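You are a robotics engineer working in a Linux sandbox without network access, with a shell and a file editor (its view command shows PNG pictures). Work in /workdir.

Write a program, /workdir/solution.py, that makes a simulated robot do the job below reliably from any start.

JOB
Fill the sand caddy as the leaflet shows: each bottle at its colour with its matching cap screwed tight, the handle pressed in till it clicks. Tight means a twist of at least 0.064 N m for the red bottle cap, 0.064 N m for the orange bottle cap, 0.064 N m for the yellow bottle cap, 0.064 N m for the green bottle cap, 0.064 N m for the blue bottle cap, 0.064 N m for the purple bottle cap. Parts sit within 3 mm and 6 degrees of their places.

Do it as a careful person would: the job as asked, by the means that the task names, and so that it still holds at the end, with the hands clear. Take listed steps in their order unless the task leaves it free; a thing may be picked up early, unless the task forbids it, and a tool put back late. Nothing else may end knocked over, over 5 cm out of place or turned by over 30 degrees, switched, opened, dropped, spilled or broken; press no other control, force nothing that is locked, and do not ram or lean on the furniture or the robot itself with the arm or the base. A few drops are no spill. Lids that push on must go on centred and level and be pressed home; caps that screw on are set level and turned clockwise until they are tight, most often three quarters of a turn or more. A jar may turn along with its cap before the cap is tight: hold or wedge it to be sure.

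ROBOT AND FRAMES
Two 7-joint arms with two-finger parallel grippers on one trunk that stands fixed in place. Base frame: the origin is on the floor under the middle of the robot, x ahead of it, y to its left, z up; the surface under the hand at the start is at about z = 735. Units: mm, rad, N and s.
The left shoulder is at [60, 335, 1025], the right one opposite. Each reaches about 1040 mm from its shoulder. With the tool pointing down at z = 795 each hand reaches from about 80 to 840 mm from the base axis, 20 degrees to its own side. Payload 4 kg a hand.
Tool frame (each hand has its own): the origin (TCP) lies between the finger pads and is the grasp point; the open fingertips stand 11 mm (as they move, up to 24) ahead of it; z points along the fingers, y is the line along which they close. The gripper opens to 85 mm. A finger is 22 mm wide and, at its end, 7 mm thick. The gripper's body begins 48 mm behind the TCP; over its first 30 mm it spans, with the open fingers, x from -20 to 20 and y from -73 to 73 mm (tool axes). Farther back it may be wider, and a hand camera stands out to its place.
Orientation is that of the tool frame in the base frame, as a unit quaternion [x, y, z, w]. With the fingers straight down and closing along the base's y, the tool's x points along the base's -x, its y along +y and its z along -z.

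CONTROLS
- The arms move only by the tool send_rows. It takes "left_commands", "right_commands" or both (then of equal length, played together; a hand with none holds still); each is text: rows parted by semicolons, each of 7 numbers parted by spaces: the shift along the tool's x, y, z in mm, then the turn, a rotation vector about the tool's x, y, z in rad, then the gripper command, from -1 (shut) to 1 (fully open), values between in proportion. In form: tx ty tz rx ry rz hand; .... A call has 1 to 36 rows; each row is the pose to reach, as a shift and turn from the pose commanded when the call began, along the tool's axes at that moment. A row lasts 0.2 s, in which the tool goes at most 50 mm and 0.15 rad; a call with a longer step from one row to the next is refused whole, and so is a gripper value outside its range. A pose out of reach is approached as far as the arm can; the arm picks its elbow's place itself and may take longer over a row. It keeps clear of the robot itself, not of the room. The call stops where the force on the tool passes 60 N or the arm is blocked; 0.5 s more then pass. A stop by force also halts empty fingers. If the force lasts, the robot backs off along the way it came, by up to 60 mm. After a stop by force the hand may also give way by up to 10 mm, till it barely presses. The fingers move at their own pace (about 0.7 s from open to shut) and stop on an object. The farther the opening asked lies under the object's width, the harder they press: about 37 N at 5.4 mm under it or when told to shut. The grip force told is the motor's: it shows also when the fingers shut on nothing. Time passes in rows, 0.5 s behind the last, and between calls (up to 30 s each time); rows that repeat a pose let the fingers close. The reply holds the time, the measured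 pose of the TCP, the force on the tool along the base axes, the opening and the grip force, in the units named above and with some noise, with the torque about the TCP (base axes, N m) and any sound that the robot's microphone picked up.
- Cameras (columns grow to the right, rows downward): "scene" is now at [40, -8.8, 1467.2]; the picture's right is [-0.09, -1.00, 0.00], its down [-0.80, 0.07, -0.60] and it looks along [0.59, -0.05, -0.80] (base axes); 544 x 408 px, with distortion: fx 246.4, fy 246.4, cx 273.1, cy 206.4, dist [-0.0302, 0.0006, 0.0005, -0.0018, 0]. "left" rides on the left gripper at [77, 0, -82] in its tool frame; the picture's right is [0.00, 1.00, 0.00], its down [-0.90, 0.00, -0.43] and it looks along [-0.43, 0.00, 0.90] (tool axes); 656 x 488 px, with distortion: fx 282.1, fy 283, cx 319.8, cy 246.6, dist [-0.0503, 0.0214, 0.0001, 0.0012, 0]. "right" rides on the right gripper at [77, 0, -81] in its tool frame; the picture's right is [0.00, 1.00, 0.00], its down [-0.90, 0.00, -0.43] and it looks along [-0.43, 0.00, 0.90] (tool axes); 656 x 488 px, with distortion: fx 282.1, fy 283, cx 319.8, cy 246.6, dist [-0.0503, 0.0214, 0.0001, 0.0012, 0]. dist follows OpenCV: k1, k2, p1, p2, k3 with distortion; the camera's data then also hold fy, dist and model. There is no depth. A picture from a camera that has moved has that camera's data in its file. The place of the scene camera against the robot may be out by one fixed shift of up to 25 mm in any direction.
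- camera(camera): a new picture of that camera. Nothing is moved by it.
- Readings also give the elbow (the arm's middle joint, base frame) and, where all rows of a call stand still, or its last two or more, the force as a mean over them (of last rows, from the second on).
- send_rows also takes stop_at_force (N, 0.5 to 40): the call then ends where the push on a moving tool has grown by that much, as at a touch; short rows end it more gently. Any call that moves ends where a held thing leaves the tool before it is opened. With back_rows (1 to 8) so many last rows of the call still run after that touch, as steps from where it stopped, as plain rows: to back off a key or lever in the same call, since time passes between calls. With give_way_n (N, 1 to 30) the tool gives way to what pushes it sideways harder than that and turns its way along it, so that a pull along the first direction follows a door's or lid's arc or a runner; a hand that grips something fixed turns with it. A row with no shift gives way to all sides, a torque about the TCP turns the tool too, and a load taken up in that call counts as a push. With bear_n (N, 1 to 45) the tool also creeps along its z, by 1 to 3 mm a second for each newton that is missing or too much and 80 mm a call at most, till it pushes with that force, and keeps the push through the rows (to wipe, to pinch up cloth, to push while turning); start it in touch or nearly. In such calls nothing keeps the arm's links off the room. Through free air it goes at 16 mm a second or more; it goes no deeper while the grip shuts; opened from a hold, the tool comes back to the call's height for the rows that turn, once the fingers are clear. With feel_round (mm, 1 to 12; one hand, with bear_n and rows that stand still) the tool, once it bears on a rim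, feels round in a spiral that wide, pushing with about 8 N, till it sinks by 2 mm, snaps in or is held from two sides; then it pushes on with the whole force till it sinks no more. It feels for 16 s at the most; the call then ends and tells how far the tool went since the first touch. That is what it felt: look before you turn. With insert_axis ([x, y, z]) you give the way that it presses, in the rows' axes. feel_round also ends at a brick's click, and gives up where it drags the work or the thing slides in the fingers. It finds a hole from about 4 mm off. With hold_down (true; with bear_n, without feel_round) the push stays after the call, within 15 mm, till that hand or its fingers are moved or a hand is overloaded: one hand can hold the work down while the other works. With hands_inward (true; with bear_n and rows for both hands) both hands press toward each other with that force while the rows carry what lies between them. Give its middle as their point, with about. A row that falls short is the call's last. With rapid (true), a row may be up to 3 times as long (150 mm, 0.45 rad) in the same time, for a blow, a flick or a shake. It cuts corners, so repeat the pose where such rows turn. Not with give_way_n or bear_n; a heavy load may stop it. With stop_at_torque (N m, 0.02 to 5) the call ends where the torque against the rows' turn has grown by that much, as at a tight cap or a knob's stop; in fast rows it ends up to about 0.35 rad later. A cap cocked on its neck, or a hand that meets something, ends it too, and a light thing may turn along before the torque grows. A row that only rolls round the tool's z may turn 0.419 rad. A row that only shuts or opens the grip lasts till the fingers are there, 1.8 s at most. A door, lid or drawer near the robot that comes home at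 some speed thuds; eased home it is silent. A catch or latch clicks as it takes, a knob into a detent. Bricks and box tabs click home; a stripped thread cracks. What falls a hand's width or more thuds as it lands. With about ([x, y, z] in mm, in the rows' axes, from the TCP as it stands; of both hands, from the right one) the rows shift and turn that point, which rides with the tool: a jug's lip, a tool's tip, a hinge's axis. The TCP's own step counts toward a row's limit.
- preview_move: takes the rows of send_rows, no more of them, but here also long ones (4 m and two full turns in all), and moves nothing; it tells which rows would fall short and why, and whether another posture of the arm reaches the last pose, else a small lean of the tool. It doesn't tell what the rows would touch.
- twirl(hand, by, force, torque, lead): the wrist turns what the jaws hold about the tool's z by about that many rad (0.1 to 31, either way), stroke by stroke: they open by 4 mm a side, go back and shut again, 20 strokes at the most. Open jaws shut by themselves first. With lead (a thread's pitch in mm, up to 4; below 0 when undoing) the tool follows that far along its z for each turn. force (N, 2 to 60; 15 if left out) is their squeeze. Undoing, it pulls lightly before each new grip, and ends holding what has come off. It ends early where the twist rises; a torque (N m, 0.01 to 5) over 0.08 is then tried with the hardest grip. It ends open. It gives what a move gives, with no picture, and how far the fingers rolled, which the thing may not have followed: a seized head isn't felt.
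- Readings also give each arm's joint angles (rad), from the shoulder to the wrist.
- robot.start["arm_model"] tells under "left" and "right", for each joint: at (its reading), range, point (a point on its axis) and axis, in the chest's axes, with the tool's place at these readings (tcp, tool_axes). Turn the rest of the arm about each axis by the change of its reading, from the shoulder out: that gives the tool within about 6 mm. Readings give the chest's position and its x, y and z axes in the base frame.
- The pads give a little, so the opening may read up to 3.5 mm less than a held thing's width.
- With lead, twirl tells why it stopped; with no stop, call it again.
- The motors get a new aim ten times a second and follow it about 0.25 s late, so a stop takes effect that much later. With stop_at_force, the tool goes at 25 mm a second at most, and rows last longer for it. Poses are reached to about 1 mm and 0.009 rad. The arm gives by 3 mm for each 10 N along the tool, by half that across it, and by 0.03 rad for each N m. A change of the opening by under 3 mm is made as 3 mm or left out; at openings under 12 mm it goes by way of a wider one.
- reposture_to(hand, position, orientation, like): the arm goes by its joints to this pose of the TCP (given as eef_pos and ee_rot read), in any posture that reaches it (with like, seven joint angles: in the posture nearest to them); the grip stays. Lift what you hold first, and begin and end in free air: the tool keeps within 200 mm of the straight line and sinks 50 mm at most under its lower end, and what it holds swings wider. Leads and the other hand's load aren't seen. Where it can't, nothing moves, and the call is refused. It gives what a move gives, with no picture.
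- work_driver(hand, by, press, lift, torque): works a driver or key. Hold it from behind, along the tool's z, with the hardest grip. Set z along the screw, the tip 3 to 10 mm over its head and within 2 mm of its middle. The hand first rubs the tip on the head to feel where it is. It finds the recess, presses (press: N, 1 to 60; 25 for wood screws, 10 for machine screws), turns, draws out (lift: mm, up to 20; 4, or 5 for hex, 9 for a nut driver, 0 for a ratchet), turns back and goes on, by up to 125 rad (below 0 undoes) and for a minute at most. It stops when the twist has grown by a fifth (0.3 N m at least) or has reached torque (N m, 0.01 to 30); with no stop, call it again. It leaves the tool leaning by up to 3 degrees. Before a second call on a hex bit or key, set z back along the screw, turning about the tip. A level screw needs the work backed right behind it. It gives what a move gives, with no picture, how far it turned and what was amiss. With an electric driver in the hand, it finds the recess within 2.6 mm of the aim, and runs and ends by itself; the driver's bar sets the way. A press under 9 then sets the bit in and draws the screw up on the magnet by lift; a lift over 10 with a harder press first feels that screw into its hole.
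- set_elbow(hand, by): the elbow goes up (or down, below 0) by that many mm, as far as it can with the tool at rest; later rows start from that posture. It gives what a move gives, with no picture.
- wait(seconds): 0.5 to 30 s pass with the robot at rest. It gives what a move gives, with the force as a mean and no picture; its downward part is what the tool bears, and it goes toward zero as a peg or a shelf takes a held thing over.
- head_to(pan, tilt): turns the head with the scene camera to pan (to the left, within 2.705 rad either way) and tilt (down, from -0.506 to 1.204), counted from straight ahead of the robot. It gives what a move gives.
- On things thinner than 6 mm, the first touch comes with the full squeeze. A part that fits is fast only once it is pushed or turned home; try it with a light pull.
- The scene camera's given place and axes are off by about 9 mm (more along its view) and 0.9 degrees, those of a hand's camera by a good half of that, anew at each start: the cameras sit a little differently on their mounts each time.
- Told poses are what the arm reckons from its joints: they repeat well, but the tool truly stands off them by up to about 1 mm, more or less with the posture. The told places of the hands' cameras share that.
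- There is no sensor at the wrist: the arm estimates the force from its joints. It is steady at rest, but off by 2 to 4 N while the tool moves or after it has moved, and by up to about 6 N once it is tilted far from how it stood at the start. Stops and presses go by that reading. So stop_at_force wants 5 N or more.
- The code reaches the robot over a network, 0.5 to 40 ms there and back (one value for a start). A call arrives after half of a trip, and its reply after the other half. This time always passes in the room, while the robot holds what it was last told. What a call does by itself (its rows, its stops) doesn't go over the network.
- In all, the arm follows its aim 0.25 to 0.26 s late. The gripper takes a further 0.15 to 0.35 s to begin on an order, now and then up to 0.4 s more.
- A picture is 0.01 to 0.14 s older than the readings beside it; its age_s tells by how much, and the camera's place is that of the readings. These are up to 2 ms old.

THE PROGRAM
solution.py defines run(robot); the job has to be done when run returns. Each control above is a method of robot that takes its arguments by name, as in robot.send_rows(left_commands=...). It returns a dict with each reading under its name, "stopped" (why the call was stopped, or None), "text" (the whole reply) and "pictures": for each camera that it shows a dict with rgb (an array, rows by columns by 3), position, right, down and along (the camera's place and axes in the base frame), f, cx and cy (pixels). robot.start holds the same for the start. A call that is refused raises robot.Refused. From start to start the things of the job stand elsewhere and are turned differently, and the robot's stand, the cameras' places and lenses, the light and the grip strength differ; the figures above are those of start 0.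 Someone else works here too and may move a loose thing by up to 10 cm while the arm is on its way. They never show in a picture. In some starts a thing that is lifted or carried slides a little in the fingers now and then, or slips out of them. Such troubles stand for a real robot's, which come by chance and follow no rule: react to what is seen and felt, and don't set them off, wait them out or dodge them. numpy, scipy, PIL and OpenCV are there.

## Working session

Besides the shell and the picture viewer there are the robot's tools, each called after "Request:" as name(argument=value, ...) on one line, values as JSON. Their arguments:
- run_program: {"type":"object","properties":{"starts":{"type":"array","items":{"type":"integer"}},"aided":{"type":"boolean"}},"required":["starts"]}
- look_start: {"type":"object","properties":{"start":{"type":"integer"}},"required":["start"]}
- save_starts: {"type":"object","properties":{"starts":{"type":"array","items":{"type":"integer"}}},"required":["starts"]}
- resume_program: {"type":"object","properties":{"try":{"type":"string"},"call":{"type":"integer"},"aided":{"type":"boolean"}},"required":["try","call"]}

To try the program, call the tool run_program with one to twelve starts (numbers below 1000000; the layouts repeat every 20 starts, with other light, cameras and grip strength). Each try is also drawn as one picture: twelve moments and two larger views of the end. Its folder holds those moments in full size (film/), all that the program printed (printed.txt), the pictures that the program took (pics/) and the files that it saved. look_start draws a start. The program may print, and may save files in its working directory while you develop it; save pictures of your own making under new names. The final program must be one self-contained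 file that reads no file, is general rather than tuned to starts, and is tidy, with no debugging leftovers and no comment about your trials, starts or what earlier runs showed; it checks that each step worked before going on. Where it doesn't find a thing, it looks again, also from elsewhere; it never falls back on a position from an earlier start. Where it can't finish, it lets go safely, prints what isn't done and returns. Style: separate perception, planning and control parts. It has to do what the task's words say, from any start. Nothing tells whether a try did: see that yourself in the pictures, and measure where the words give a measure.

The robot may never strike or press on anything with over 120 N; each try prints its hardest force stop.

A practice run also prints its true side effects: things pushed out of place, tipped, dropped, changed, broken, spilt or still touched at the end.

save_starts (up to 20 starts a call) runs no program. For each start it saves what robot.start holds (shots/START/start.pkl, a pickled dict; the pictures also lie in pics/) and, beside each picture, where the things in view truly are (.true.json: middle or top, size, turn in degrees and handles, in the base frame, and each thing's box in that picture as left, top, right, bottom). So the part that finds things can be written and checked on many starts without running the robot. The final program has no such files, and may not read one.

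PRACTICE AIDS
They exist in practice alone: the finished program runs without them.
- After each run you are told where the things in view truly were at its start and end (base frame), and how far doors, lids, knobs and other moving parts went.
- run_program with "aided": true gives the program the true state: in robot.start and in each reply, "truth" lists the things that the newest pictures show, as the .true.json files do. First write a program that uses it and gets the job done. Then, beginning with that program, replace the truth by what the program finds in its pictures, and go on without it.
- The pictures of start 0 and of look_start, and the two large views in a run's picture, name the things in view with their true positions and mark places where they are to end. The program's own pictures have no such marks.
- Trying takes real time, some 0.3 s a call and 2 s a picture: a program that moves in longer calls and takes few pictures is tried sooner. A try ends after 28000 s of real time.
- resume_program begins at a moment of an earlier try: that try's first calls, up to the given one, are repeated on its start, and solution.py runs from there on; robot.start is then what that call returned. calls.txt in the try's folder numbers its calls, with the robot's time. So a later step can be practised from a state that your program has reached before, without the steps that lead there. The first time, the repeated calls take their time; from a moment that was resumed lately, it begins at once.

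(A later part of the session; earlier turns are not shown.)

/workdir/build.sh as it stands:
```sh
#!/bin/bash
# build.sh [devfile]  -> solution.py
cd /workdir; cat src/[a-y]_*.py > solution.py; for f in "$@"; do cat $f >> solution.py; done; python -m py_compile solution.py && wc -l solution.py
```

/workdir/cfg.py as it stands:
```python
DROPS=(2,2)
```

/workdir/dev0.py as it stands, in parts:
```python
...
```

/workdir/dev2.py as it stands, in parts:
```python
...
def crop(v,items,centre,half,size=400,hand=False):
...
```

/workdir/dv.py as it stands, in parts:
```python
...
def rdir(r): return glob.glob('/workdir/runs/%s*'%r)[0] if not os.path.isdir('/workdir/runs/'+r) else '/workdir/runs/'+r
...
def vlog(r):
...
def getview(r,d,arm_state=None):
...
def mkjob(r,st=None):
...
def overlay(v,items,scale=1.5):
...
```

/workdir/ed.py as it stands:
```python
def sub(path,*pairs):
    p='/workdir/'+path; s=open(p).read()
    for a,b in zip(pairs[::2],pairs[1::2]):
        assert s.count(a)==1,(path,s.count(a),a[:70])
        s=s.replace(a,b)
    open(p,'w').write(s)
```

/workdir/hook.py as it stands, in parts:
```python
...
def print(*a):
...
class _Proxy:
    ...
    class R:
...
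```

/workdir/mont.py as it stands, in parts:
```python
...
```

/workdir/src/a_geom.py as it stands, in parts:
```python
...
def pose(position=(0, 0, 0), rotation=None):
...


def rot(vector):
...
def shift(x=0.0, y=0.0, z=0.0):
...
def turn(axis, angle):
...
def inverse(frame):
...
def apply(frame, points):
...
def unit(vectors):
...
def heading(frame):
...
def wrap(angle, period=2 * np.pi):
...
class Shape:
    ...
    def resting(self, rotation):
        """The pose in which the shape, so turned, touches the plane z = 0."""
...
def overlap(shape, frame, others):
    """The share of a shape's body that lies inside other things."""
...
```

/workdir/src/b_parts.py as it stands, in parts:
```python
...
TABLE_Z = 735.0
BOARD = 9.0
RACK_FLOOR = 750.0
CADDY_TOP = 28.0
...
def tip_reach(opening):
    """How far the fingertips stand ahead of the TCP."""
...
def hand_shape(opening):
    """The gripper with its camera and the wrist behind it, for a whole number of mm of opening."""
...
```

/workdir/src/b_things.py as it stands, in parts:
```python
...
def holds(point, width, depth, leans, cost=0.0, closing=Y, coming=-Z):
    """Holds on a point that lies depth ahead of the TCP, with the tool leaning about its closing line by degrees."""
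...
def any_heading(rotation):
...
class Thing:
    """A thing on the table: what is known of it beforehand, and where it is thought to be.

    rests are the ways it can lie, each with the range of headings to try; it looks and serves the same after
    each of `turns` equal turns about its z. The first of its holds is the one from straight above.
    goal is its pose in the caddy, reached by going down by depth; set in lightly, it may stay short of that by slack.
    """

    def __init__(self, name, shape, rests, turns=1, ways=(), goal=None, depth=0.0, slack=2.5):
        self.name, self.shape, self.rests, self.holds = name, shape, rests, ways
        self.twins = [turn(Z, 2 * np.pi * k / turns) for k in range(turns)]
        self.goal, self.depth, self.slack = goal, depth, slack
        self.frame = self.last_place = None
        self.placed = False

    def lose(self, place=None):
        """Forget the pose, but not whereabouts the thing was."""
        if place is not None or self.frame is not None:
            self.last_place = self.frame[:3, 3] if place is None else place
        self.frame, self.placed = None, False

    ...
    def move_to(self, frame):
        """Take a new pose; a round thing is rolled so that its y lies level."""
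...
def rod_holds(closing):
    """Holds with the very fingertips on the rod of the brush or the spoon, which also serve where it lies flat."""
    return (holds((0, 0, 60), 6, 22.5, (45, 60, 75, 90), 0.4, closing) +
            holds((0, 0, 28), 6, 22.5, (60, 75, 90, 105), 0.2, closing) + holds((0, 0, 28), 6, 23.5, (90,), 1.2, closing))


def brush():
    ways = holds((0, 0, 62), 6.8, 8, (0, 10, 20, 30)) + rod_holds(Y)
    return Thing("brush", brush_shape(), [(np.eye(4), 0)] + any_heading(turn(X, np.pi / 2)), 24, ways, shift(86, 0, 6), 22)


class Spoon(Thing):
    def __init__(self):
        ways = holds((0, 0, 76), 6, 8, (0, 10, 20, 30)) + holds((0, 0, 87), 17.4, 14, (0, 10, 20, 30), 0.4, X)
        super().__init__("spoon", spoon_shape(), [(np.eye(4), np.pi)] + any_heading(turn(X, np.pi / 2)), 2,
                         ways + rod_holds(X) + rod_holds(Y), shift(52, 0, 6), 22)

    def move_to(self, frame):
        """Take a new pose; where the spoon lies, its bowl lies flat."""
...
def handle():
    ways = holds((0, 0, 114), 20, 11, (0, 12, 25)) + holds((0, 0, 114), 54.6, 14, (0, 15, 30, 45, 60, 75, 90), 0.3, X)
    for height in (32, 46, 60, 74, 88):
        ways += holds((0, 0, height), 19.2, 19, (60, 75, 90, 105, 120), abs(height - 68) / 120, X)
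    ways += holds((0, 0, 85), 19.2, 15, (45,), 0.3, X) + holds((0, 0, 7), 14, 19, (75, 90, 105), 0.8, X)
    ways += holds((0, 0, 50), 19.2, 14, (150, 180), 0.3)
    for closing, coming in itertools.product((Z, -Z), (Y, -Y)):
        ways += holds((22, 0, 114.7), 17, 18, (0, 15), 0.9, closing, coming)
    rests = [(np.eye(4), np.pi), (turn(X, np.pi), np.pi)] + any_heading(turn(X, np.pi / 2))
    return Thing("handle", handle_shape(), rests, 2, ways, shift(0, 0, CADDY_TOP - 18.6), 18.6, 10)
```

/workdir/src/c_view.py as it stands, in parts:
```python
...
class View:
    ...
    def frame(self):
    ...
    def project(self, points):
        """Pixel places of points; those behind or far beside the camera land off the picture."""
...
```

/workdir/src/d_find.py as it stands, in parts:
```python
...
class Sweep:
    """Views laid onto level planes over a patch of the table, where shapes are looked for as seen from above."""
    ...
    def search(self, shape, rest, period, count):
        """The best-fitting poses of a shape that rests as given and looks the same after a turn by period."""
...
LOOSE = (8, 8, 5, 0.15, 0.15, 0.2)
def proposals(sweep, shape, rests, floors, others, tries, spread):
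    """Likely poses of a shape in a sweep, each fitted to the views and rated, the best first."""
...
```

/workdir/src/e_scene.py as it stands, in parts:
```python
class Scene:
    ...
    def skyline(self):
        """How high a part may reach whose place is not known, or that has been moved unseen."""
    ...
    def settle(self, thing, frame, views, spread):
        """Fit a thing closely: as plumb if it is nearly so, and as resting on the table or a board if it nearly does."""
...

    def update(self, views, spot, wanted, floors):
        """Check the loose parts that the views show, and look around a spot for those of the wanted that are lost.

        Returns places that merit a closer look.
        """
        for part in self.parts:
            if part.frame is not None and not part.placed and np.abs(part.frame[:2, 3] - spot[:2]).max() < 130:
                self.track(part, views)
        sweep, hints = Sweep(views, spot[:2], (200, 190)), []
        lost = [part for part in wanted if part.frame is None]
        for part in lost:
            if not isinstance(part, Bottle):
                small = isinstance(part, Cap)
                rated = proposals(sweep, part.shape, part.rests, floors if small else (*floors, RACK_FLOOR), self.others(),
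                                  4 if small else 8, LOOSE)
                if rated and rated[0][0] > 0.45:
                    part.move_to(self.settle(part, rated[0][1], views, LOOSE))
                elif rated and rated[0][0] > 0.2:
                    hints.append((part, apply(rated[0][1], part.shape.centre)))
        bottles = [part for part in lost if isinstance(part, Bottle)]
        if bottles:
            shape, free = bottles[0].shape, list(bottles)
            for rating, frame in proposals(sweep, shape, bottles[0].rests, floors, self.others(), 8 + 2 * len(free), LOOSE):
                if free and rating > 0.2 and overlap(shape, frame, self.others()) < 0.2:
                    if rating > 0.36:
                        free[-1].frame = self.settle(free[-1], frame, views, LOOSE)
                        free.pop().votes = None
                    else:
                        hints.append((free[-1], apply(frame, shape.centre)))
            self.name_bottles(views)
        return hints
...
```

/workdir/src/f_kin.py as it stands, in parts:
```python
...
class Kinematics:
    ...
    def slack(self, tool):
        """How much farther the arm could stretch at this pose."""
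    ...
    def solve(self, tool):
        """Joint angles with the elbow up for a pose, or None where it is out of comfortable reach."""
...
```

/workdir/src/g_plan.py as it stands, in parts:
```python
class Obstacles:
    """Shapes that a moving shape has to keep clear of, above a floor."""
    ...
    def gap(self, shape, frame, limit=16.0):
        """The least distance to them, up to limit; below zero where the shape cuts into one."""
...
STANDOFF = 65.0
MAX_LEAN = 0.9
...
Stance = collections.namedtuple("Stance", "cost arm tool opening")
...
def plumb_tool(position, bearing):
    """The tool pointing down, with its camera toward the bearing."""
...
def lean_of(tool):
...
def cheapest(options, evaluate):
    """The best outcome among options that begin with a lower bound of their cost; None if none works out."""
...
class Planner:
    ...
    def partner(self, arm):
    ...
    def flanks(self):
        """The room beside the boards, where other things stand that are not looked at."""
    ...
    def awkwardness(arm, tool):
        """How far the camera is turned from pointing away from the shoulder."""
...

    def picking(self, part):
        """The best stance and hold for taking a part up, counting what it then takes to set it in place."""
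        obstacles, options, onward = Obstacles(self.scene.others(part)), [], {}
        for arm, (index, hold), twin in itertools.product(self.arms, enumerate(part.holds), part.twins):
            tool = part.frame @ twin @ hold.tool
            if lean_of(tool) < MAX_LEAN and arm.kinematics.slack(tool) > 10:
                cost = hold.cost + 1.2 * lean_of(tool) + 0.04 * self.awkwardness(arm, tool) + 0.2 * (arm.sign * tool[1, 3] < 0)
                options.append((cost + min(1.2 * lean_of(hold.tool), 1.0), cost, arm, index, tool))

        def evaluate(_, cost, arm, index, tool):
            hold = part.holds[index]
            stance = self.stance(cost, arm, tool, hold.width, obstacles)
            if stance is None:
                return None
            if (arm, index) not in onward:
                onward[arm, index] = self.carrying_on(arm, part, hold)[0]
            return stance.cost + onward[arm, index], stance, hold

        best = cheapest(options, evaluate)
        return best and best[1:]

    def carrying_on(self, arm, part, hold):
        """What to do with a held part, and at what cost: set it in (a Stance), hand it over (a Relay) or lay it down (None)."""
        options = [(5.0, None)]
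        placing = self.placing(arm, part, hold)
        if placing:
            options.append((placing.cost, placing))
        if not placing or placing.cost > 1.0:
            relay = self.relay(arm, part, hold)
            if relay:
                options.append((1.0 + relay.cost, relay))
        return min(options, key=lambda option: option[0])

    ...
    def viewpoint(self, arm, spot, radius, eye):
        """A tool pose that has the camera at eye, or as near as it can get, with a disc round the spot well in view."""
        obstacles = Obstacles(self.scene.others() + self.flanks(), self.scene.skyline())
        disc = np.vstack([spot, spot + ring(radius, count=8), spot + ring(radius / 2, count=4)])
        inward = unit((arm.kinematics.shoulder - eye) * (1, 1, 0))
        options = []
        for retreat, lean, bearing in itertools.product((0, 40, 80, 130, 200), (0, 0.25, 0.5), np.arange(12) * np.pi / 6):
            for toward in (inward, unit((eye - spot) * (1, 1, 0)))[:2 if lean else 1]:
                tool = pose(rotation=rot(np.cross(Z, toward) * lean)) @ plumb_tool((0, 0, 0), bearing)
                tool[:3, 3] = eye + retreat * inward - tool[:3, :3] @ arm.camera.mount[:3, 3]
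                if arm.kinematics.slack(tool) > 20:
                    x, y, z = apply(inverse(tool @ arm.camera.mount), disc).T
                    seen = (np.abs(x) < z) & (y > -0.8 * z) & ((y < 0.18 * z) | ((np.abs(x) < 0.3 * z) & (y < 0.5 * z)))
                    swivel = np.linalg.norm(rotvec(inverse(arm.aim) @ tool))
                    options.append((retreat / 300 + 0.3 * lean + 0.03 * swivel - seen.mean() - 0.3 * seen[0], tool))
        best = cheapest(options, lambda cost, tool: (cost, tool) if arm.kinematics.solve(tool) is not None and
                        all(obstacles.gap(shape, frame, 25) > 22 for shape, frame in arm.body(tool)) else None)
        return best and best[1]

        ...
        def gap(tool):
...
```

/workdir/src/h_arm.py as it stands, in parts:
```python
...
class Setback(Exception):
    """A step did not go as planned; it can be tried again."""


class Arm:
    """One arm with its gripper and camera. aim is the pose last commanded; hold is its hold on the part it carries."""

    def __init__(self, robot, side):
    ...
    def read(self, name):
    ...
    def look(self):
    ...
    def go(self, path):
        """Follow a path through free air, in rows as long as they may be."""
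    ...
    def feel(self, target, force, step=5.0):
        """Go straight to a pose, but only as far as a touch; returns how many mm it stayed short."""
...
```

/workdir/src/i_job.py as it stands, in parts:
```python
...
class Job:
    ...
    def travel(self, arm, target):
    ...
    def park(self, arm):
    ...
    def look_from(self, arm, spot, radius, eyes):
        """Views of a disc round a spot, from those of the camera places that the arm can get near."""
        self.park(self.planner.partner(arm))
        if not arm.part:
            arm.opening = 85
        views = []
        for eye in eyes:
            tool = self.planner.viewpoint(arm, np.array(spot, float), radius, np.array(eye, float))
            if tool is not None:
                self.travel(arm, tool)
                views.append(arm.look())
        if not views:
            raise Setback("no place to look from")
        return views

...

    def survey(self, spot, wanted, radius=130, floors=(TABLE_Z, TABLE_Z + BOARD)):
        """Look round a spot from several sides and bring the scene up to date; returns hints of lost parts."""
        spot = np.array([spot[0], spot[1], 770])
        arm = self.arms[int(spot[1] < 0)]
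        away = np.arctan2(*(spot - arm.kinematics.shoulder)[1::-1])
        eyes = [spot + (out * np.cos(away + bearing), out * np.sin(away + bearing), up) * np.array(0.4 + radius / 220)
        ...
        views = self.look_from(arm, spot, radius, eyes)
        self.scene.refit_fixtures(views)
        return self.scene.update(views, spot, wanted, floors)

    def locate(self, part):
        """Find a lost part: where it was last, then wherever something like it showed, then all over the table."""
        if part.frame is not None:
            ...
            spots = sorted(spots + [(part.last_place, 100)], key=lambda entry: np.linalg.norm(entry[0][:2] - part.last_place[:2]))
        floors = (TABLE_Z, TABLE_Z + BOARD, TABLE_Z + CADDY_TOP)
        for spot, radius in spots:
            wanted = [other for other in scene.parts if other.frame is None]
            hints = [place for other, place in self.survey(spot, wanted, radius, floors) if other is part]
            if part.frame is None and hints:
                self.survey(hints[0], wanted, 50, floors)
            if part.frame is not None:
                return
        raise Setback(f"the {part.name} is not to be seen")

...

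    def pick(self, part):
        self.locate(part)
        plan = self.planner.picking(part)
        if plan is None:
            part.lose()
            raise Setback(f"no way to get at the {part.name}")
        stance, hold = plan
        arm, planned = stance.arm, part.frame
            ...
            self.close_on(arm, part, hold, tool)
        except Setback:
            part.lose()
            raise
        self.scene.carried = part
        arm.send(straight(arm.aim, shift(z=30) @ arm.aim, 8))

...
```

```bash
cd /workdir; head -5 dev2.py; grep -n "def crop" -A 14 dev2.py; grep -n "def mont" -A 8 dev2.py; cat > q1.py <<'E'
exec(open('dv.py').read())
r='018_start119'; L=vlog(r)
ks=[k for k in L if 533<k<548]; print(ks)
st=L[min(k for k in L if k>547)]['state']
j=mkjob(r,L[547]['state']); F=j.by['handle'].frame; print(F.round(2))
ims=[]
for k in ks:
    v=getview(r,L[k]); im=overlay(v,[(j.by['handle'].shape,F)],2)
    c=(v.project(apply(F,j.by['handle'].shape.centre))*2).astype(int)
    im=cv2.copyMakeBorder(im,250,250,250,250,0)[c[1]+50:c[1]+450,c[0]+25:c[0]+475]
    ims.append(im)
ims+= [ims[0]*0]*(6-len(ims))
cv2.imwrite('o.png',np.vstack([np.hstack(ims[:3]),np.hstack(ims[3:6])]))
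E
OMP_NUM_THREADS=1 python q1.py
```

```text
import glob,os,pickle,time
for f in sorted(glob.glob('/workdir/src/[a-y]_*.py')): exec(compile(open(f).read(),f,'exec'))
from dev0 import load
from mont import mont
np.set_printoptions(precision=2,suppress=True,linewidth=200)
18:def crop(v,items,centre,half,size=400,hand=False):
19-    c=v.project(np.array(centre,float)); r=half*v.lens[0]/np.linalg.norm(v.eye-centre); s=size/(2*r)
20-    im=cv2.warpAffine(v.rgb[...,::-1],np.array([[s,0,size/2-s*c[0]],[0,s,size/2-s*c[1]]]),(size,size),flags=cv2.INTER_CUBIC)
21-    for sh,F in items:
22-        P=apply(F,sh.outline(apply(inverse(F),v.eye))[0])
23-        if len(P)==0: continue
24-        if not hand: P=P[v.shows(P)]
25-        for q in (v.project(P)-c)*s+size/2: cv2.circle(im,tuple(np.clip(q*8,-1e5,1e5).astype(int)),7,(255,255,0),-1,cv2.LINE_AA,3)
26-    return im
27-MO=pickle.load(open('/workdir/MO.pkl','rb'))
28-def truth(run):
29-    T=TR[run]; return T if isinstance(T,dict) else {t['name']:t for t in T}
30-def cviews(run):
31-    cams,vs=views(run)
32-    for h in cams: cams[h].mount=MO[run][h]
[535, 537, 539, 542, 544, 547]
[[ -0.93  -0.08   0.35 420.62]
 [  0.36  -0.18   0.91 -30.18]
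 [ -0.01   0.98   0.2  741.16]
 [  0.     0.     0.     1.  ]]
```

View /workdir/o.png

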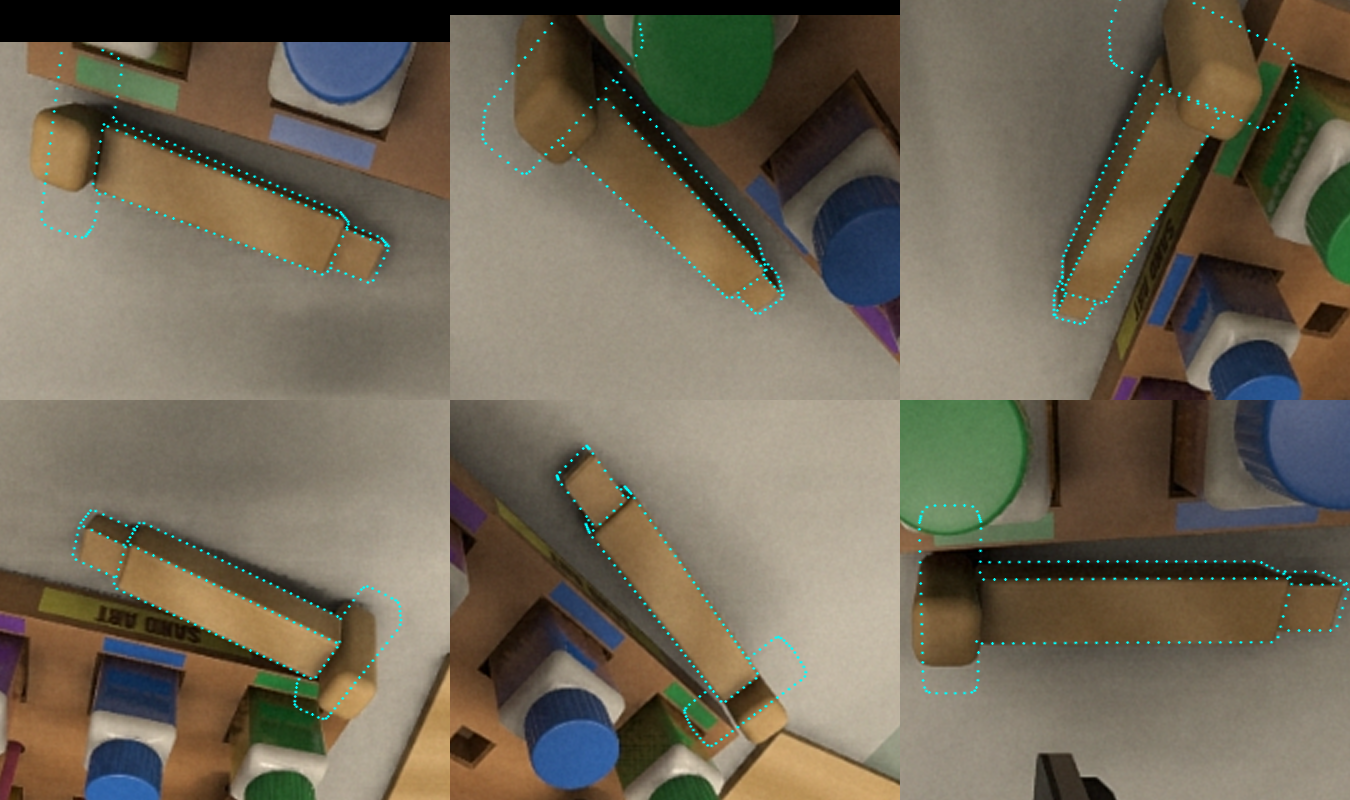

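```bash
cd /workdir; cp -r src bak/src_018; cat > e1.py <<'E'
from ed import sub
sub('src/b_things.py',
'''        self.frame = self.last_place = None
        self.placed = False
''','''        self.frame = self.last_place = None
        self.placed = False
        self.misses = []
''',
'''    goal is its pose in the caddy, reached by going down by depth; set in lightly, it may stay short of that by slack.
''','''    goal is its pose in the caddy, reached by going down by depth; set in lightly, it may stay short of that by slack.
    misses are the tool's poses at which it could not be taken up.
''',
'''    def lose(self, place=None):''','''    def leanings(self):
        """The ways it can lean on other things, like its rests."""
        axes = (X, Y) if len(self.twins) == 2 else (X,)
        return [way for axis in axes for k in range(1, 8) for way in any_heading(turn(axis, k * np.pi / 8))]

    def lose(self, place=None):''',
'''    return (holds((0, 0, 60), 6, 22.5, (45, 60, 75, 90), 0.4, closing) +
            holds((0, 0, 28), 6, 22.5, (60, 75, 90, 105), 0.2, closing) + holds((0, 0, 28), 6, 23.5, (90,), 1.2, closing))
''','''    ways = holds((0, 0, 60), 6, 22.5, (45, 60, 75, 90), 0.4, closing) + holds((0, 0, 28), 6, 22.5, (60, 75, 90, 105), 0.2, closing)
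    for height, depth, cost in ((44, 22.5, 0.6), (14, 22.5, 0.8), (2, 22.5, 1.2), (28, 23.5, 1.2), (2, 23.5, 1.6)):
        ways += holds((0, 0, height), 6, depth, (90,), cost, closing)
    return ways
''',
'''    ways = holds((0, 0, 62), 6.8, 8, (0, 10, 20, 30)) + rod_holds(Y)
''','''    ways = (holds((0, 0, 62), 6.8, 8, (0, 10, 20, 30)) + rod_holds(Y) +
            holds((0, 0, 76), 6.8, 22, (90,), 0.8) + holds((0, 0, 99), 10.4, 21, (90,), 1.2))
''',
'''        ways = holds((0, 0, 76), 6, 8, (0, 10, 20, 30)) + holds((0, 0, 87), 17.4, 14, (0, 10, 20, 30), 0.4, X)
''','''        ways = (holds((0, 0, 76), 6, 8, (0, 10, 20, 30)) + holds((0, 0, 87), 17.4, 14, (0, 10, 20, 30), 0.4, X) +
                holds((0, 0, 90), 17.4, 22.5, (90,), 1.2, X))
''',
'''    for height in (32, 46, 60, 74, 88):
        ways += holds((0, 0, height), 19.2, 19, (60, 75, 90, 105, 120), abs(height - 68) / 120, X)
''','''    for height in (32, 46, 60, 74, 88):
        ways += holds((0, 0, height), 19.2, 19, (60, 75, 90, 105, 120), abs(height - 68) / 120, X)
        ways += holds((0, 0, height), 19.2, 17, (60, 80, 100), 0.3 + abs(height - 60) / 120)
''',
'''        ways += holds((22, 0, 114.7), 17, 18, (0, 15), 0.9, closing, coming)
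    rests = [(np.eye(4), np.pi), (turn(X, np.pi), np.pi)] + any_heading(turn(X, np.pi / 2))
''','''        ways += holds((22, 0, 114.7), 17, 18, (0, 15), 0.9, closing, coming)
    ways += holds((16, 0, 114.7), 18.4, 14, (0, 12), 1.0, Y, -X) + holds((16, 0, 114.7), 17, 14, (0,), 1.0, Z, -X)
    rests = [(np.eye(4), np.pi), (turn(X, np.pi), np.pi)] + any_heading(turn(X, np.pi / 2)) + any_heading(turn(Y, 1.38))
''')
sub('src/e_scene.py',
'''    def update(self, views, spot, wanted, floors):
        """Check the loose parts that the views show, and look around a spot for those of the wanted that are lost.

        Returns places that merit a closer look.
        """''','''    def candidates(self, part, sweep, tries, tumbled):
        """Rated poses of a lost part, the best first. One that may have tumbled is also sought leaning on or lying across others."""
        floors = [TABLE_Z, TABLE_Z + BOARD] + [RACK_FLOOR] * (not isinstance(part, (Bottle, Cap)))
        rated = proposals(sweep, part.shape, part.rests, floors + [TABLE_Z + CADDY_TOP] * tumbled, self.others(), tries, LOOSE)
        if tumbled and not (rated and rated[0][0] > 0.56):
            floors = TABLE_Z + np.array([0, BOARD, CADDY_TOP, 47, 66, 86])
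            leaning = proposals(sweep, part.shape, part.rests + part.leanings(), floors, self.others(), 12, LOOSE)
            rated += [(0.85 * rating, frame) for rating, frame in leaning]
        return sorted(rated, key=lambda entry: -entry[0])

    def update(self, views, spot, wanted, tumbled=None):
        """Check the loose parts that the views show, and look around a spot for those of the wanted that are lost.

        Returns places that merit a closer look.
        """''',
'''                small = isinstance(part, Cap)
                rated = proposals(sweep, part.shape, part.rests, floors if small else (*floors, RACK_FLOOR), self.others(),
                                  4 if small else 8, LOOSE)
''','''                rated = self.candidates(part, sweep, 4 if isinstance(part, Cap) else 8, part is tumbled)
''',
'''proposals(sweep, shape, bottles[0].rests, floors, self.others(), 8 + 2 * len(free), LOOSE):''',
'''self.candidates(bottles[0], sweep, 8 + 2 * len(free), tumbled in bottles):''')
sub('src/i_job.py',
'''    def survey(self, spot, wanted, radius=130, floors=(TABLE_Z, TABLE_Z + BOARD)):''','''    def survey(self, spot, wanted, radius=130, tumbled=None):''',
'''spot, wanted, floors)

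    def locate''','''spot, wanted, tumbled)

    def locate''',
'''        floors = (TABLE_Z, TABLE_Z + BOARD, TABLE_Z + CADDY_TOP)
        for spot, radius in spots:
            wanted = [other for other in scene.parts if other.frame is None]
            hints = [place for other, place in self.survey(spot, wanted, radius, floors) if other is part]
            if part.frame is None and hints:
                self.survey(hints[0], wanted, 50, floors)
''','''        for spot, radius in spots:
            wanted = [other for other in scene.parts if other.frame is None]
            with contextlib.suppress(OutOfSight):
                hints = [place for other, place in self.survey(spot, wanted, radius, part) if other is part]
                if part.frame is None and hints:
                    self.survey(hints[0], wanted, 50, part)
''',
'''            raise Setback("no place to look from")''','''            raise OutOfSight("no place to look from")''',
'''    def pick(self, part):
        self.locate(part)
        plan = self.planner.picking(part)
        if plan is None:
            part.lose()
            raise Setback(f"no way to get at the {part.name}")
''','''    def push_free(self, part):
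        """With shut fingers, push a part that is hemmed in to where it can be gripped."""
        plan = self.planner.pushing(part)
        if plan is None:
            return
        stance, way = plan
        arm = stance.arm
        self.park(self.planner.partner(arm))
        arm.opening = stance.opening
        self.travel(arm, shift(z=STANDOFF) @ stance.tool)
        if arm.feel(stance.tool, 6) < 3:
            arm.feel(shift(*way) @ stance.tool, 8)
            arm.go([shift(*-4 * unit(way)) @ arm.aim])
        arm.go([shift(z=STANDOFF) @ arm.aim])

    def pick(self, part):
        self.locate(part)
        plan = self.planner.picking(part, part.frame)
        if plan is None:
            try:
                self.push_free(part)
            finally:
                part.lose()
            raise Setback(f"the {part.name} was hemmed in")
''',
'''        except Setback:
            part.lose()
            raise
        self.scene.carried = part''','''        except Setback:
            part.misses.append(stance.tool)
            part.lose()
            raise
        self.scene.carried = part''')
sub('src/h_arm.py',
'''    """A step did not go as planned; it can be tried again."""
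''','''    """A step did not go as planned; it can be tried again."""


class OutOfSight(Setback):
    """No camera can be brought to see a spot."""
''')
sub('src/g_plan.py',
'''    def picking(self, part):
        """The best stance and hold for taking a part up, counting what it then takes to set it in place."""''',
'''    def picking(self, part, frame):
        """The best stance and hold for taking a part up from a pose, counting what it then takes to set it in place."""''',
'''            tool = part.frame @ twin @ hold.tool
            if lean_of(tool) < MAX_LEAN and arm.kinematics.slack(tool) > 10:
                cost = hold.cost + 1.2 * lean_of(tool) + 0.04 * self.awkwardness(arm, tool) + 0.2 * (arm.sign * tool[1, 3] < 0)
''','''            tool = frame @ twin @ hold.tool
            if lean_of(tool) < MAX_LEAN and arm.kinematics.slack(tool) > 10:
                cost = hold.cost + 1.2 * lean_of(tool) + 0.04 * self.awkwardness(arm, tool) + 0.2 * (arm.sign * tool[1, 3] < 0)
                cost += 0.6 * sum(np.linalg.norm((tool - miss) * (20, 20, 20, 1)) < 10 for miss in part.misses)
''',
'''    def carrying_on(self, arm, part, hold):''','''    def pushing(self, part):
        """How shut fingers can push a part to where it can be gripped: a stance behind it and their shift; None if they can't."""
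        others, hull = self.scene.others(part), apply(part.frame, part.shape.hull)
        obstacles, hand = Obstacles(others), hand_shape(0)
        lengthwise = np.arctan2(part.frame[1, 2], part.frame[0, 2])
        for length, bearing in itertools.product((30, 60, 90), lengthwise + np.arange(8) * np.pi / 4):
            way, across, _ = rot(Z * bearing).T
            moves = [shift(*way * step) for step in range(0, length + 1, 10)]
            if any(overlap(part.shape, move @ part.frame, others) > 0.05 for move in moves):
                continue
            behind = (hull[np.argmin(hull @ way)] - 18 * way) * (1, 1, 0) + Z * (hull[:, 2].min() + 2 + tip_reach(0))
            tools = [plumb_tool(behind + aside * across, bearing + quarter * np.pi / 2)
                     for aside in (0, 4, -4, 8, -8) for quarter in range(4)]
            best = cheapest([(self.awkwardness(arm, tool) / 10 + (arm.sign * tool[1, 3] < 0), arm, tool)
                             for arm in self.arms for tool in tools],
                            lambda cost, arm, tool: Stance(cost, arm, tool, 0) if all(
                                obstacles.gap(hand, move @ tool) > 1 for move in moves + [shift(z=25), shift(z=50)]) and all(
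                                arm.kinematics.solve(move @ tool) is not None for move in (moves[0], moves[-1])) else None)
            if best and self.picking(part, moves[-1] @ part.frame):
                return best, way * (length + 8)
        return None

    def carrying_on(self, arm, part, hold):''',
'''        obstacles = Obstacles(self.scene.others() + self.flanks(), self.scene.skyline())
        disc =''','''        obstacles = Obstacles(self.scene.others() + self.flanks(), self.scene.skyline())
        eye = np.maximum(eye, (-np.inf, -np.inf, obstacles.floor + 120))
        disc =''')
E
python e1.py; cat > q1.py <<'E'
exec(open('dv.py').read())
import re,sys
# replay the first survey after each forced drop
ims=[]
for r,name,nth in [('018_start119','handle',0),('018_start107','handle',0),('018_start100','orange bottle',0),('018_start110','spoon',0),('018_start116','brush',0),('018_start104','spoon',0)]:
    log=open(rdir(r)+'/log.txt').read().split('\n')
    i=next(k for k,l in enumerate(log) if 'FORCED DROP '+name in l)
    l=[l for l in log[i:] if 'survey ->' in l][nth]
    c=int(l[1:5]); spot=np.array([*map(float,re.search(r'-> \[(.*?)\]',l).group(1).split())]); spot[2]=770
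    L=vlog(r); ks=[k for k in L if k<=c and L[k]['stack'][-1]=='survey'][-5:]
    ks=[k for k in ks if k>int(log[i][1:5])]
    j=mkjob(r,L[ks[-1]]['state']); V=[getview(r,L[k]) for k in ks]; p=j.by[name]
    t=time.time(); sw=Sweep(V,spot[:2],(200,190)); R=j.scene.candidates(p,sw,8,True)
    print(r,name,ks,'%.0fs'%(time.time()-t),[(round(a,2),apply(F,p.shape.centre).round().tolist(),round(np.degrees(np.arccos(F[2,2])))) for a,F in R[:3]])
    p.move_to(j.scene.settle(p,R[0][1],V,LOOSE))
    t=time.time(); pl=j.planner.picking(p,p.frame); print('   pick',pl and (round(pl[0].cost,1),pl[1].tool[:3,3],pl[1].width),'%.0fs'%(time.time()-t))
    if not pl:
        t=time.time(); pu=j.planner.pushing(p); print('   push',pu and (pu[0].tool[:3,3],pu[1]),'%.0fs'%(time.time()-t))
    ims+=[crop(v,[(p.shape,p.frame)],apply(p.frame,p.shape.centre),75,330) for v in (V[0],V[-1])]
cv2.imwrite('o.png',np.vstack([np.hstack(ims[k:k+4]) for k in (0,4,8)]))
E
OMP_NUM_THREADS=1 python q1.py
```

```text
018_start119 handle [535, 537, 539, 542, 544] 7s [(np.float64(0.79), [443.0, 28.0, 754.0], 78), (np.float64(0.25), [444.0, 31.0, 763.0], 80), (np.float64(0.21), [451.0, 48.0, 767.0], 80)]
   pick (np.float64(1.5), array([ 30. ,   0. , 114.7]), 17) 1s
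018_start107 handle [552, 554, 556, 561, 564] 54s [(np.float64(0.62), [462.0, 69.0, 810.0], 46), (np.float64(0.24), [411.0, 85.0, 797.0], 18), (np.float64(0.16), [565.0, -103.0, 783.0], 81)]
   pick (np.float64(0.7), array([  0.  ,   7.  , 126.12]), 54.6) 0s
018_start100 orange bottle [95, 97, 99, 102, 104] 17s [(np.float64(0.49), [534.0, 34.0, 779.0], 57), (np.float64(0.23), [535.0, 38.0, 779.0], 83), (np.float64(0.16), [537.0, 64.0, 780.0], 92)]
   pick (np.float64(0.8), array([ 5.47,  0.  , 61.04]), 34) 1s
018_start110 spoon [464, 466, 468, 473, 475] 25s [(np.float64(0.43), [433.0, -71.0, 767.0], 90), (np.float64(0.37), [433.0, -71.0, 767.0], 90), (np.float64(0.37), [433.0, -71.0, 767.0], 90)]
   pick (np.float64(1.6), array([ 0. , 22.5,  2. ]), 6) 1s
018_start116 brush [502, 504, 506, 511, 513] 16s [(np.float64(0.53), [575.0, -48.0, 767.0], 89), (np.float64(0.45), [575.0, -48.0, 767.0], 89), (np.float64(0.45), [575.0, -48.0, 767.0], 89)]
   pick (np.float64(1.2), array([-21.,   0.,  99.]), 10.4) 1s
018_start104 spoon [397, 399, 401, 404, 406] 2s [(np.float64(0.64), [647.0, -237.0, 746.0], 90), (np.float64(0.62), [647.0, -237.0, 748.0], 91), (np.float64(0.32), [647.0, -237.0, 751.0], 92)]
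   pick None 0s
   push None 0s
```

View /workdir/o.png

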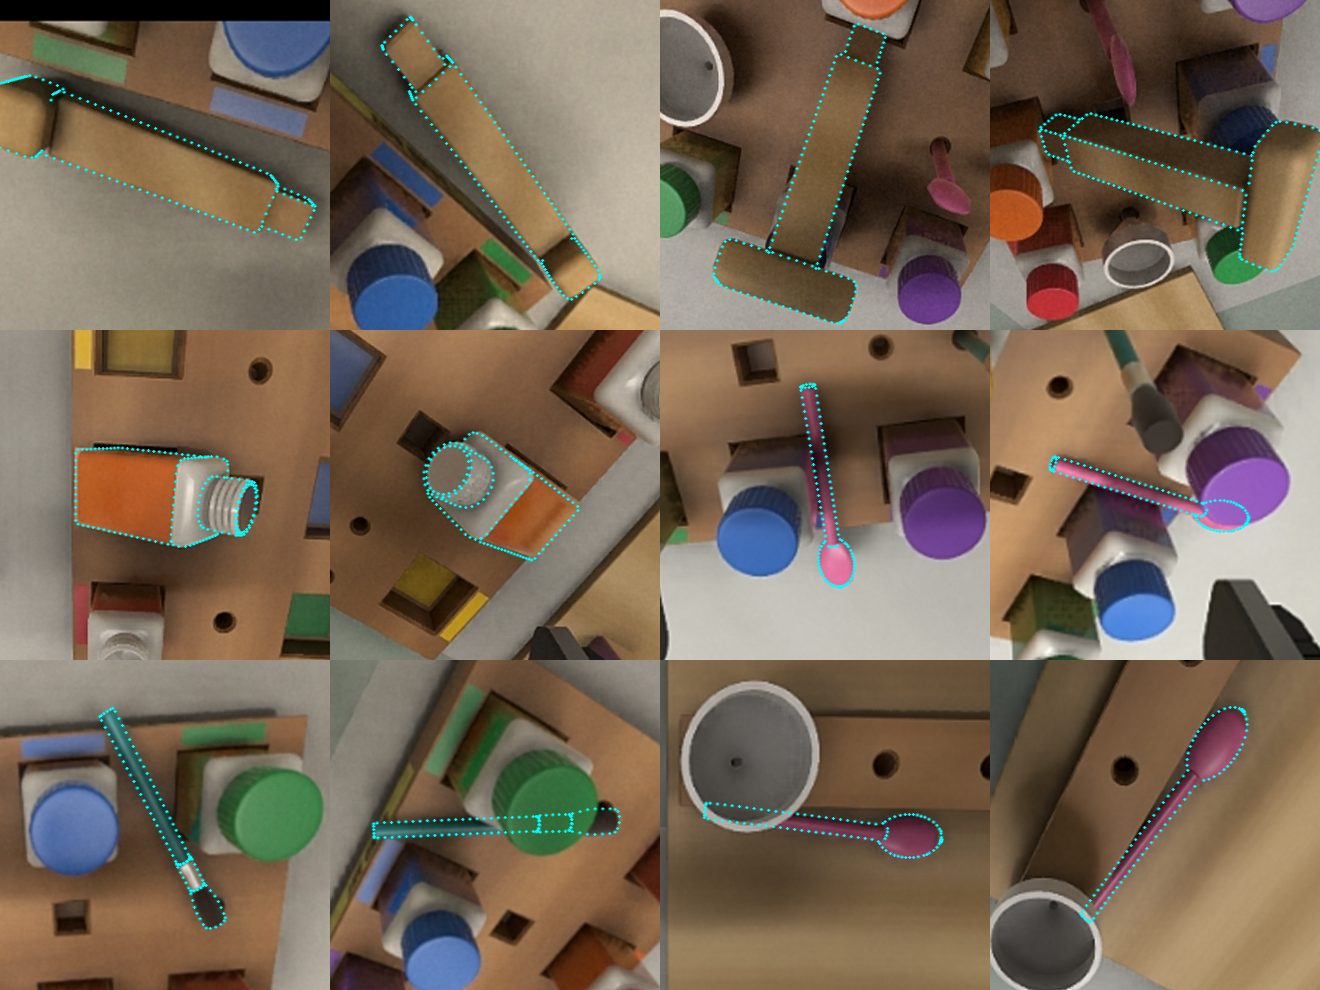

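```bash
cd /workdir; cat > e1.py <<'E'
from ed import sub
sub('src/g_plan.py',
'''        lengthwise = np.arctan2(part.frame[1, 2], part.frame[0, 2])
        for length, bearing in itertools.product((30, 60, 90), lengthwise + np.arange(8) * np.pi / 4):
''','''        for length, bearing in itertools.product((30, 60, 90), np.arange(24) * np.pi / 12):
''')
sub('src/e_scene.py','''                if rated and rated[0][0] > 0.45:''','''                if rated and rated[0][0] > (0.38 if part is tumbled else 0.45):''')
E
python e1.py; cat > q2.py <<'E'
exec(open('dv.py').read())
r='018_start104'; L=vlog(r)
j=mkjob(r,L[406]['state']); V=[getview(r,L[k]) for k in [397, 399, 401, 404, 406]]; p=j.by['spoon']
R=j.scene.candidates(p,Sweep(V,(647,-237),(200,190)),8,True); p.move_to(j.scene.settle(p,R[0][1],V,LOOSE))
B=j.scene.parts_board.frame
print(apply(inverse(B)@p.frame,[(0,0,0),(0,0,100)]), overlap(p.shape,p.frame,j.scene.others(p)))
t=time.time(); pu=j.planner.pushing(p); print('   push',pu and (apply(inverse(B),pu[0].tool[:3,3]),B[:3,:3].T@pu[1]),'%.0fs'%(time.time()-t))
# random lying sticks near the rack, the caddy: how often is there a plan
rng=np.random.default_rng(0)
for name in ('spoon','brush'):
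  p=j.by[name]; p.placed=False; keep=p.frame; n=0; res=[]
  while n<25:
    if rng.random()<0.5: F=B@shift(rng.uniform(42,57),rng.uniform(-50,50),9)@turn(Z,rng.normal(0,0.12)+np.pi*rng.integers(2))
    else: F=j.scene.caddy.frame@shift(rng.uniform(-90,90),rng.uniform(-70,70),28)@turn(Z,rng.uniform(0,6.3))
    rest=p.shape.resting(turn(X,np.pi/2)); rest=shift(*-apply(rest,p.shape.centre)[:2])@rest
    p.move_to(F@rest)
    if Obstacles(j.scene.others(p),0).gap(p.shape,shift(z=1)@p.frame)<0: continue
    n+=1; t=time.time()
    k='p' if j.planner.picking(p,p.frame) else 'S' if j.planner.pushing(p) else '-'
    res.append(('c' if F[2,3]>750 else 'r')+k+'%.0f'%(time.time()-t))
  print(name,' '.join(sorted(res))); p.frame=None
E
OMP_NUM_THREADS=1 python q2.py
```

```text
[[ 57.39  84.21  12.47]
 [ 46.61 -15.21  11.88]] 0.0
   push None 1s
spoon c-2 cS3 cp0 cp0 cp0 cp0 cp1 cp1 cp1 cp2 r-1 r-1 r-1 r-1 r-1 r-1 r-1 r-1 r-2 r-2 rS1 rS2 rS2 rS3 rS3
brush cS5 cp1 cp2 cp2 cp3 r-2 r-2 r-2 r-2 r-2 r-2 r-2 r-2 r-2 r-2 r-2 r-3 r-3 rS2 rS3 rS3 rS3 rS4 rS5 rp1
```

```bash
cd /workdir; cat > q2.py <<'E'
exec(open('dv.py').read())
r='018_start104'; L=vlog(r)
j=mkjob(r,L[406]['state']); V=[getview(r,L[k]) for k in [397, 399, 401, 404, 406]]; p=j.by['spoon']
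R=j.scene.candidates(p,Sweep(V,(647,-237),(200,190)),8,True); p.move_to(j.scene.settle(p,R[0][1],V,LOOSE))
B=j.scene.parts_board.frame; self=j.planner; part=p
print([(t.name,apply(inverse(B)@t.frame,t.shape.centre).round()) for t in j.scene.parts if t.frame is not None and not t.placed])
others, hull = self.scene.others(part), apply(part.frame, part.shape.hull)
obstacles, hand = Obstacles(others), hand_shape(0)
for length, bearing in itertools.product((30, 60, 90), np.arange(24) * np.pi / 12):
    way, across, _ = rot(Z * bearing).T
    moves = [shift(*way * step) for step in range(0, length + 1, 10)]
    if any(overlap(part.shape, move @ part.frame, others) > 0.05 for move in moves): continue
    behind = (hull[np.argmin(hull @ way)] - 18 * way) * (1, 1, 0) + Z * (hull[:, 2].min() + 2 + tip_reach(0))
    tools = [plumb_tool(behind + aside * across, bearing + quarter * np.pi / 2) for aside in (0, 4, -4, 8, -8) for quarter in range(4)]
    g=[min(obstacles.gap(hand, move @ tool) for move in moves) for tool in tools]
    if max(g)>-6: print(length, round(np.degrees(wrap(bearing-heading(B)))), '%.1f'%max(g), bool(self.picking(part, moves[-1] @ part.frame)))
E
OMP_NUM_THREADS=1 python q2.py
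```

```text
[('spoon', array([52., 34., 12.])), ('funnel', array([75., 75., 44.])), ('handle', array([ 75., -72.,  78.]))]
30 90 -2.4 False
30 105 -5.2 False
60 90 -2.4 True
60 105 -5.2 True
90 90 -3.1 True
90 105 -5.2 True
```

```bash
cd /workdir; cat >> q2.py <<'E'
print('---',np.degrees(heading(B)))
bearing=np.pi/2; way, across, _ = rot(Z * bearing).T
behind = (hull[np.argmin(hull @ way)] - 18 * way) * (1, 1, 0) + Z * (hull[:, 2].min() + 2 + tip_reach(0)); print(apply(inverse(B),behind))
for aside in (0,8):
  for q in range(4):
    tool=plumb_tool(behind + aside * across, bearing + q * np.pi / 2)
    print(aside,q,[(t.name,round(Obstacles([(t.shape,t.frame)],0).gap(hand,tool),1)) for t in [j.scene.parts_board,j.scene.handle,j.by['funnel'],j.scene.leaflet]])
E
OMP_NUM_THREADS=1 python q2.py | sed -n '/---/,$p' | sed 's/np.float64//g'
```

```text
--- 0.16393286889616654
[ 47.06 -34.23  35.2 ]
0 0 [('parts board', (0.7)), ('handle', (-6.2)), ('funnel', 16.0), ('leaflet', 16.0)]
0 1 [('parts board', (1.9)), ('handle', (-5.7)), ('funnel', 16.0), ('leaflet', 16.0)]
0 2 [('parts board', (0.7)), ('handle', (-5.3)), ('funnel', 16.0), ('leaflet', 16.0)]
0 3 [('parts board', (1.9)), ('handle', (-2.4)), ('funnel', 16.0), ('leaflet', 16.0)]
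8 0 [('parts board', (2.0)), ('handle', (-5.2)), ('funnel', 16.0), ('leaflet', 16.0)]
8 1 [('parts board', (2.0)), ('handle', (-6.4)), ('funnel', 16.0), ('leaflet', 16.0)]
8 2 [('parts board', (2.0)), ('handle', (-7.5)), ('funnel', 16.0), ('leaflet', 16.0)]
8 3 [('parts board', (2.0)), ('handle', (-2.4)), ('funnel', 16.0), ('leaflet', 16.0)]
```

```bash
cd /workdir; python - <<'E'
import re
s=open('src/g_plan.py').read()
a=s.index('    def pushing(self, part):'); b=s.index('    def carrying_on(')
s=s[:a]+'''    def pushing(self, part):
        """How shut fingers can push a part to where it can be gripped: a stance behind it and their shift; None if they can't."""
        others, hull, hand = self.scene.others(part), apply(part.frame, part.shape.hull), hand_shape(0)
        obstacles, pushed = Obstacles(others), Obstacles([(part.shape, part.frame)], 0)

        def evaluate(cost, arm, tool, moves):
            sweep = [move @ tool for move in moves + [shift(z=25), shift(z=50), shift(z=40) @ moves[-1]]]
            if (all(obstacles.gap(hand, step) > 1 for step in sweep) and pushed.gap(hand, tool) > 2 and
                    pushed.gap(hand, moves[2] @ tool) < -1.5 and all(arm.kinematics.solve(step) is not None for step in sweep)):
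                return Stance(cost, arm, tool, 0)
            return None

        for length, bearing in itertools.product((30, 60, 90, 120), np.arange(24) * np.pi / 12):
            way, across, _ = rot(Z * bearing).T
            moves = [shift(*way * step) for step in range(0, length + 1, 10)]
            if all(overlap(part.shape, move @ part.frame, others) < 0.05 for move in moves):
                behind = np.append((hull[np.argmin(hull @ way)] - 18 * way)[:2], hull[:, 2].min() + 1.5)
                tips = [pose(rotation=rot(lean)) @ plumb_tool((0, 0, tip_reach(0)), bearing + quarter * np.pi / 2)
                        for lean in (0 * way, 0.3 * way, -0.3 * way, 0.3 * across) for quarter in range(4)]
                tools = [shift(*behind + aside * across) @ hand.resting(tip) for aside in (0, 4, -4, 8, -8) for tip in tips]
                best = cheapest([(lean_of(tool) + 0.1 * self.awkwardness(arm, tool) + (arm.sign * tool[1, 3] < 0), arm, tool, moves)
                                 for arm in self.arms for tool in tools], evaluate)
                if best and self.picking(part, moves[-1] @ part.frame):
                    return best, way * (length + 8)
        return None

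'''+s[b:]
open('src/g_plan.py','w').write(s)
E
cat > q2.py <<'E'
exec(open('dv.py').read())
r='018_start104'; L=vlog(r)
j=mkjob(r,L[406]['state']); V=[getview(r,L[k]) for k in [397, 399, 401, 404, 406]]; p=j.by['spoon']
R=j.scene.candidates(p,Sweep(V,(647,-237),(200,190)),8,True); p.move_to(j.scene.settle(p,R[0][1],V,LOOSE))
B=j.scene.parts_board.frame
t=time.time(); pu=j.planner.pushing(p); print('   push',pu and (apply(inverse(B),pu[0].tool[:3,3]),lean_of(pu[0].tool),B[:3,:3].T@pu[1]),'%.0fs'%(time.time()-t))
rng=np.random.default_rng(0)
for name in ('spoon','brush'):
  p=j.by[name]; p.placed=False; keep=p.frame; n=0; res=[]
  while n<20:
    if rng.random()<0.5: F=B@shift(rng.uniform(42,57),rng.uniform(-50,50),9)@turn(Z,rng.normal(0,0.12)+np.pi*rng.integers(2))
    else: F=j.scene.caddy.frame@shift(rng.uniform(-90,90),rng.uniform(-70,70),28)@turn(Z,rng.uniform(0,6.3))
    rest=p.shape.resting(turn(X,np.pi/2)); rest=shift(*-apply(rest,p.shape.centre)[:2])@rest
    p.move_to(F@rest)
    if Obstacles(j.scene.others(p),0).gap(p.shape,shift(z=1)@p.frame)<0: continue
    n+=1; t=time.time()
    k='p' if j.planner.picking(p,p.frame) else 'S' if j.planner.pushing(p) else '-'
    res.append(('c' if F[2,3]>750 else 'r')+k+'%.0f'%(time.time()-t))
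  print(name,' '.join(sorted(res))); p.frame=None
E
OMP_NUM_THREADS=1 python q2.py
```

```text
   push (array([ 39.08, -27.05,  35.68]), 0.3000000000000001, array([ 0.19, 68.  ,  0.  ])) 2s
spoon cS2 cp0 cp1 cp1 cp1 cp1 cp1 r-5 r-5 r-5 rS0 rS1 rS1 rS1 rS2 rS2 rS3 rS3 rS3 rS3
brush cS3 cp1 cp2 cp2 cp2 r-5 rS1 rS1 rS1 rS1 rS2 rS2 rS3 rS4 rS4 rS5 rS5 rS6 rS9 rp1
```

```bash
cd /workdir; for r in 104:spoon 107:handle 110:spoon 116:brush 119:handle; do grep -A4 "FORCED DROP ${r#*:}" runs/018_start${r%:*}/log.txt | grep install | head -1; done; grep -n "fingers missed the spoon" -B7 runs/018_start107/log.txt | cut -c1-150 | head -20; echo "RESUME=('018_start104',395)" > cfg.py; ./build.sh hook.py
```

```text
[ 395  993.7] install spoon
[ 549 1258.7] install handle
[ 462 1116.6] install spoon
[ 500 1185.7] install brush
[ 533 1267.3] install handle
308-[ 424 1029.4]  pick spoon
309-[ 435 1048.9]   survey -> [577.6 -35.4 727.6] hints () cpu5.7
310-[ 435 1048.9]   picking -> (<right [573.4 -42.1 762.1] lean1 o24 c0.7> <hold [  0.  -22.5  28. ] lean90 w6>) cpu2.4
311-[ 438 1061.7]   track -> spoon True [581.7 -21.9 738.5] t91.0 h156 err[-1.3 -0.9  0.5] t90 h-24
312-[ 438 1061.7]   close_on right spoon <hold [  0.  -22.5  28. ] lean90 w6> [572.6 -42.1 761.4]
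313-[ 440 1065.3]    feel -> short 0.7 f [ 2.  -1.4  3.1]
314-[ 441 1066.7]    grip -> width 0.0 force 24.2
315:[ 443 1069.1] !! Trying to put in the spoon: the fingers missed the spoon.
--
317-[ 443 1069.1]  pick spoon
318-[ 455 1092.2]   survey -> [560.9 -67.9 739.4] hints () cpu5.3
319-[ 455 1092.2]   picking -> (<right [573.5 -43.5 761.9] lean0 o24 c0.6> <hold [  0.  -22.5  28. ] lean90 w6>) cpu1.8
320-[ 458 1104.5]   track -> spoon True [582.2 -21.4 738.2] t89.8 h155 err[-0.8 -0.4  0.2] t90 h-24
321-[ 458 1104.5]   close_on right spoon <hold [  0.  -22.5  28. ] lean90 w6> [572.6 -41.8 760.6]
322-[ 460 1108.1]    feel -> short 1.6 f [ 1.5 -0.3  2.4]
323-[ 461 1109.6]    grip -> width 0.0 force 23.5
324:[ 463 1112.3] !! Trying to put in the spoon: the fingers missed the spoon.
2289 solution.py
```

```bash
cd /workdir; grep -h -A4 -E "close_on \w+ (spoon|brush) <hold .* lean90" runs/01[0-8]*/log.txt | grep -E "close_on|feel|grip|touch" | sed -E 's/^\[[^]]*\] +//' | awk '/close_on/{printf "\n"} {printf "%s | ", $0}' | sed -E 's/ +/ /g; s/close_on //; s/<hold//; s/lean90//' | cut -c1-170
```

```text
right brush  [22.5 0. 28. ]  w6> [655.7 -33.1 762.2] | feel -> short 0.8 f [ 1.5 0.9 -1.6] | grip -> width 5.6 force 31.6 | 
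right spoon  [ 0. -22.5 28. ]  w6> [572.6 -42.1 761.4] | feel -> short 0.7 f [ 2. -1.4 3.1] | grip -> width 0.0 force 24.2 | 
right spoon  [ 0. -22.5 28. ]  w6> [572.6 -41.8 760.6] | feel -> short 1.6 f [ 1.5 -0.3 2.4] | grip -> width 0.0 force 23.5 | 
right spoon  [ 0. -22.5 60. ]  w6> [585.1 -11.2 760.7] | feel -> short 0.7 f [ 0.7 -0.9 0.8] | grip -> width 6.3 force 32.9 | 
right spoon  [ 0. -22.5 28. ]  w6> [720.4 -88.4 761.2] | feel -> short 0.5 f [-0.3 0. 0. ] | grip -> width 5.9 force 32.0 | 
right brush  [-22.5 0. 60. ]  w6> [ 450.7 -162.1 762.3] | feel -> short 0.7 f [-0.3 1. 2. ] | grip -> width 6.4 force 33.5 | ~ send_rows stopped in row 17 (right hand): t
right brush  [-22.5 0. 28. ]  w6> [ 356.7 -103.2 761.6] | feel -> short 0.3 f [-0.8 1.1 -0.5] | grip -> width 6.4 force 33.4 | 
```

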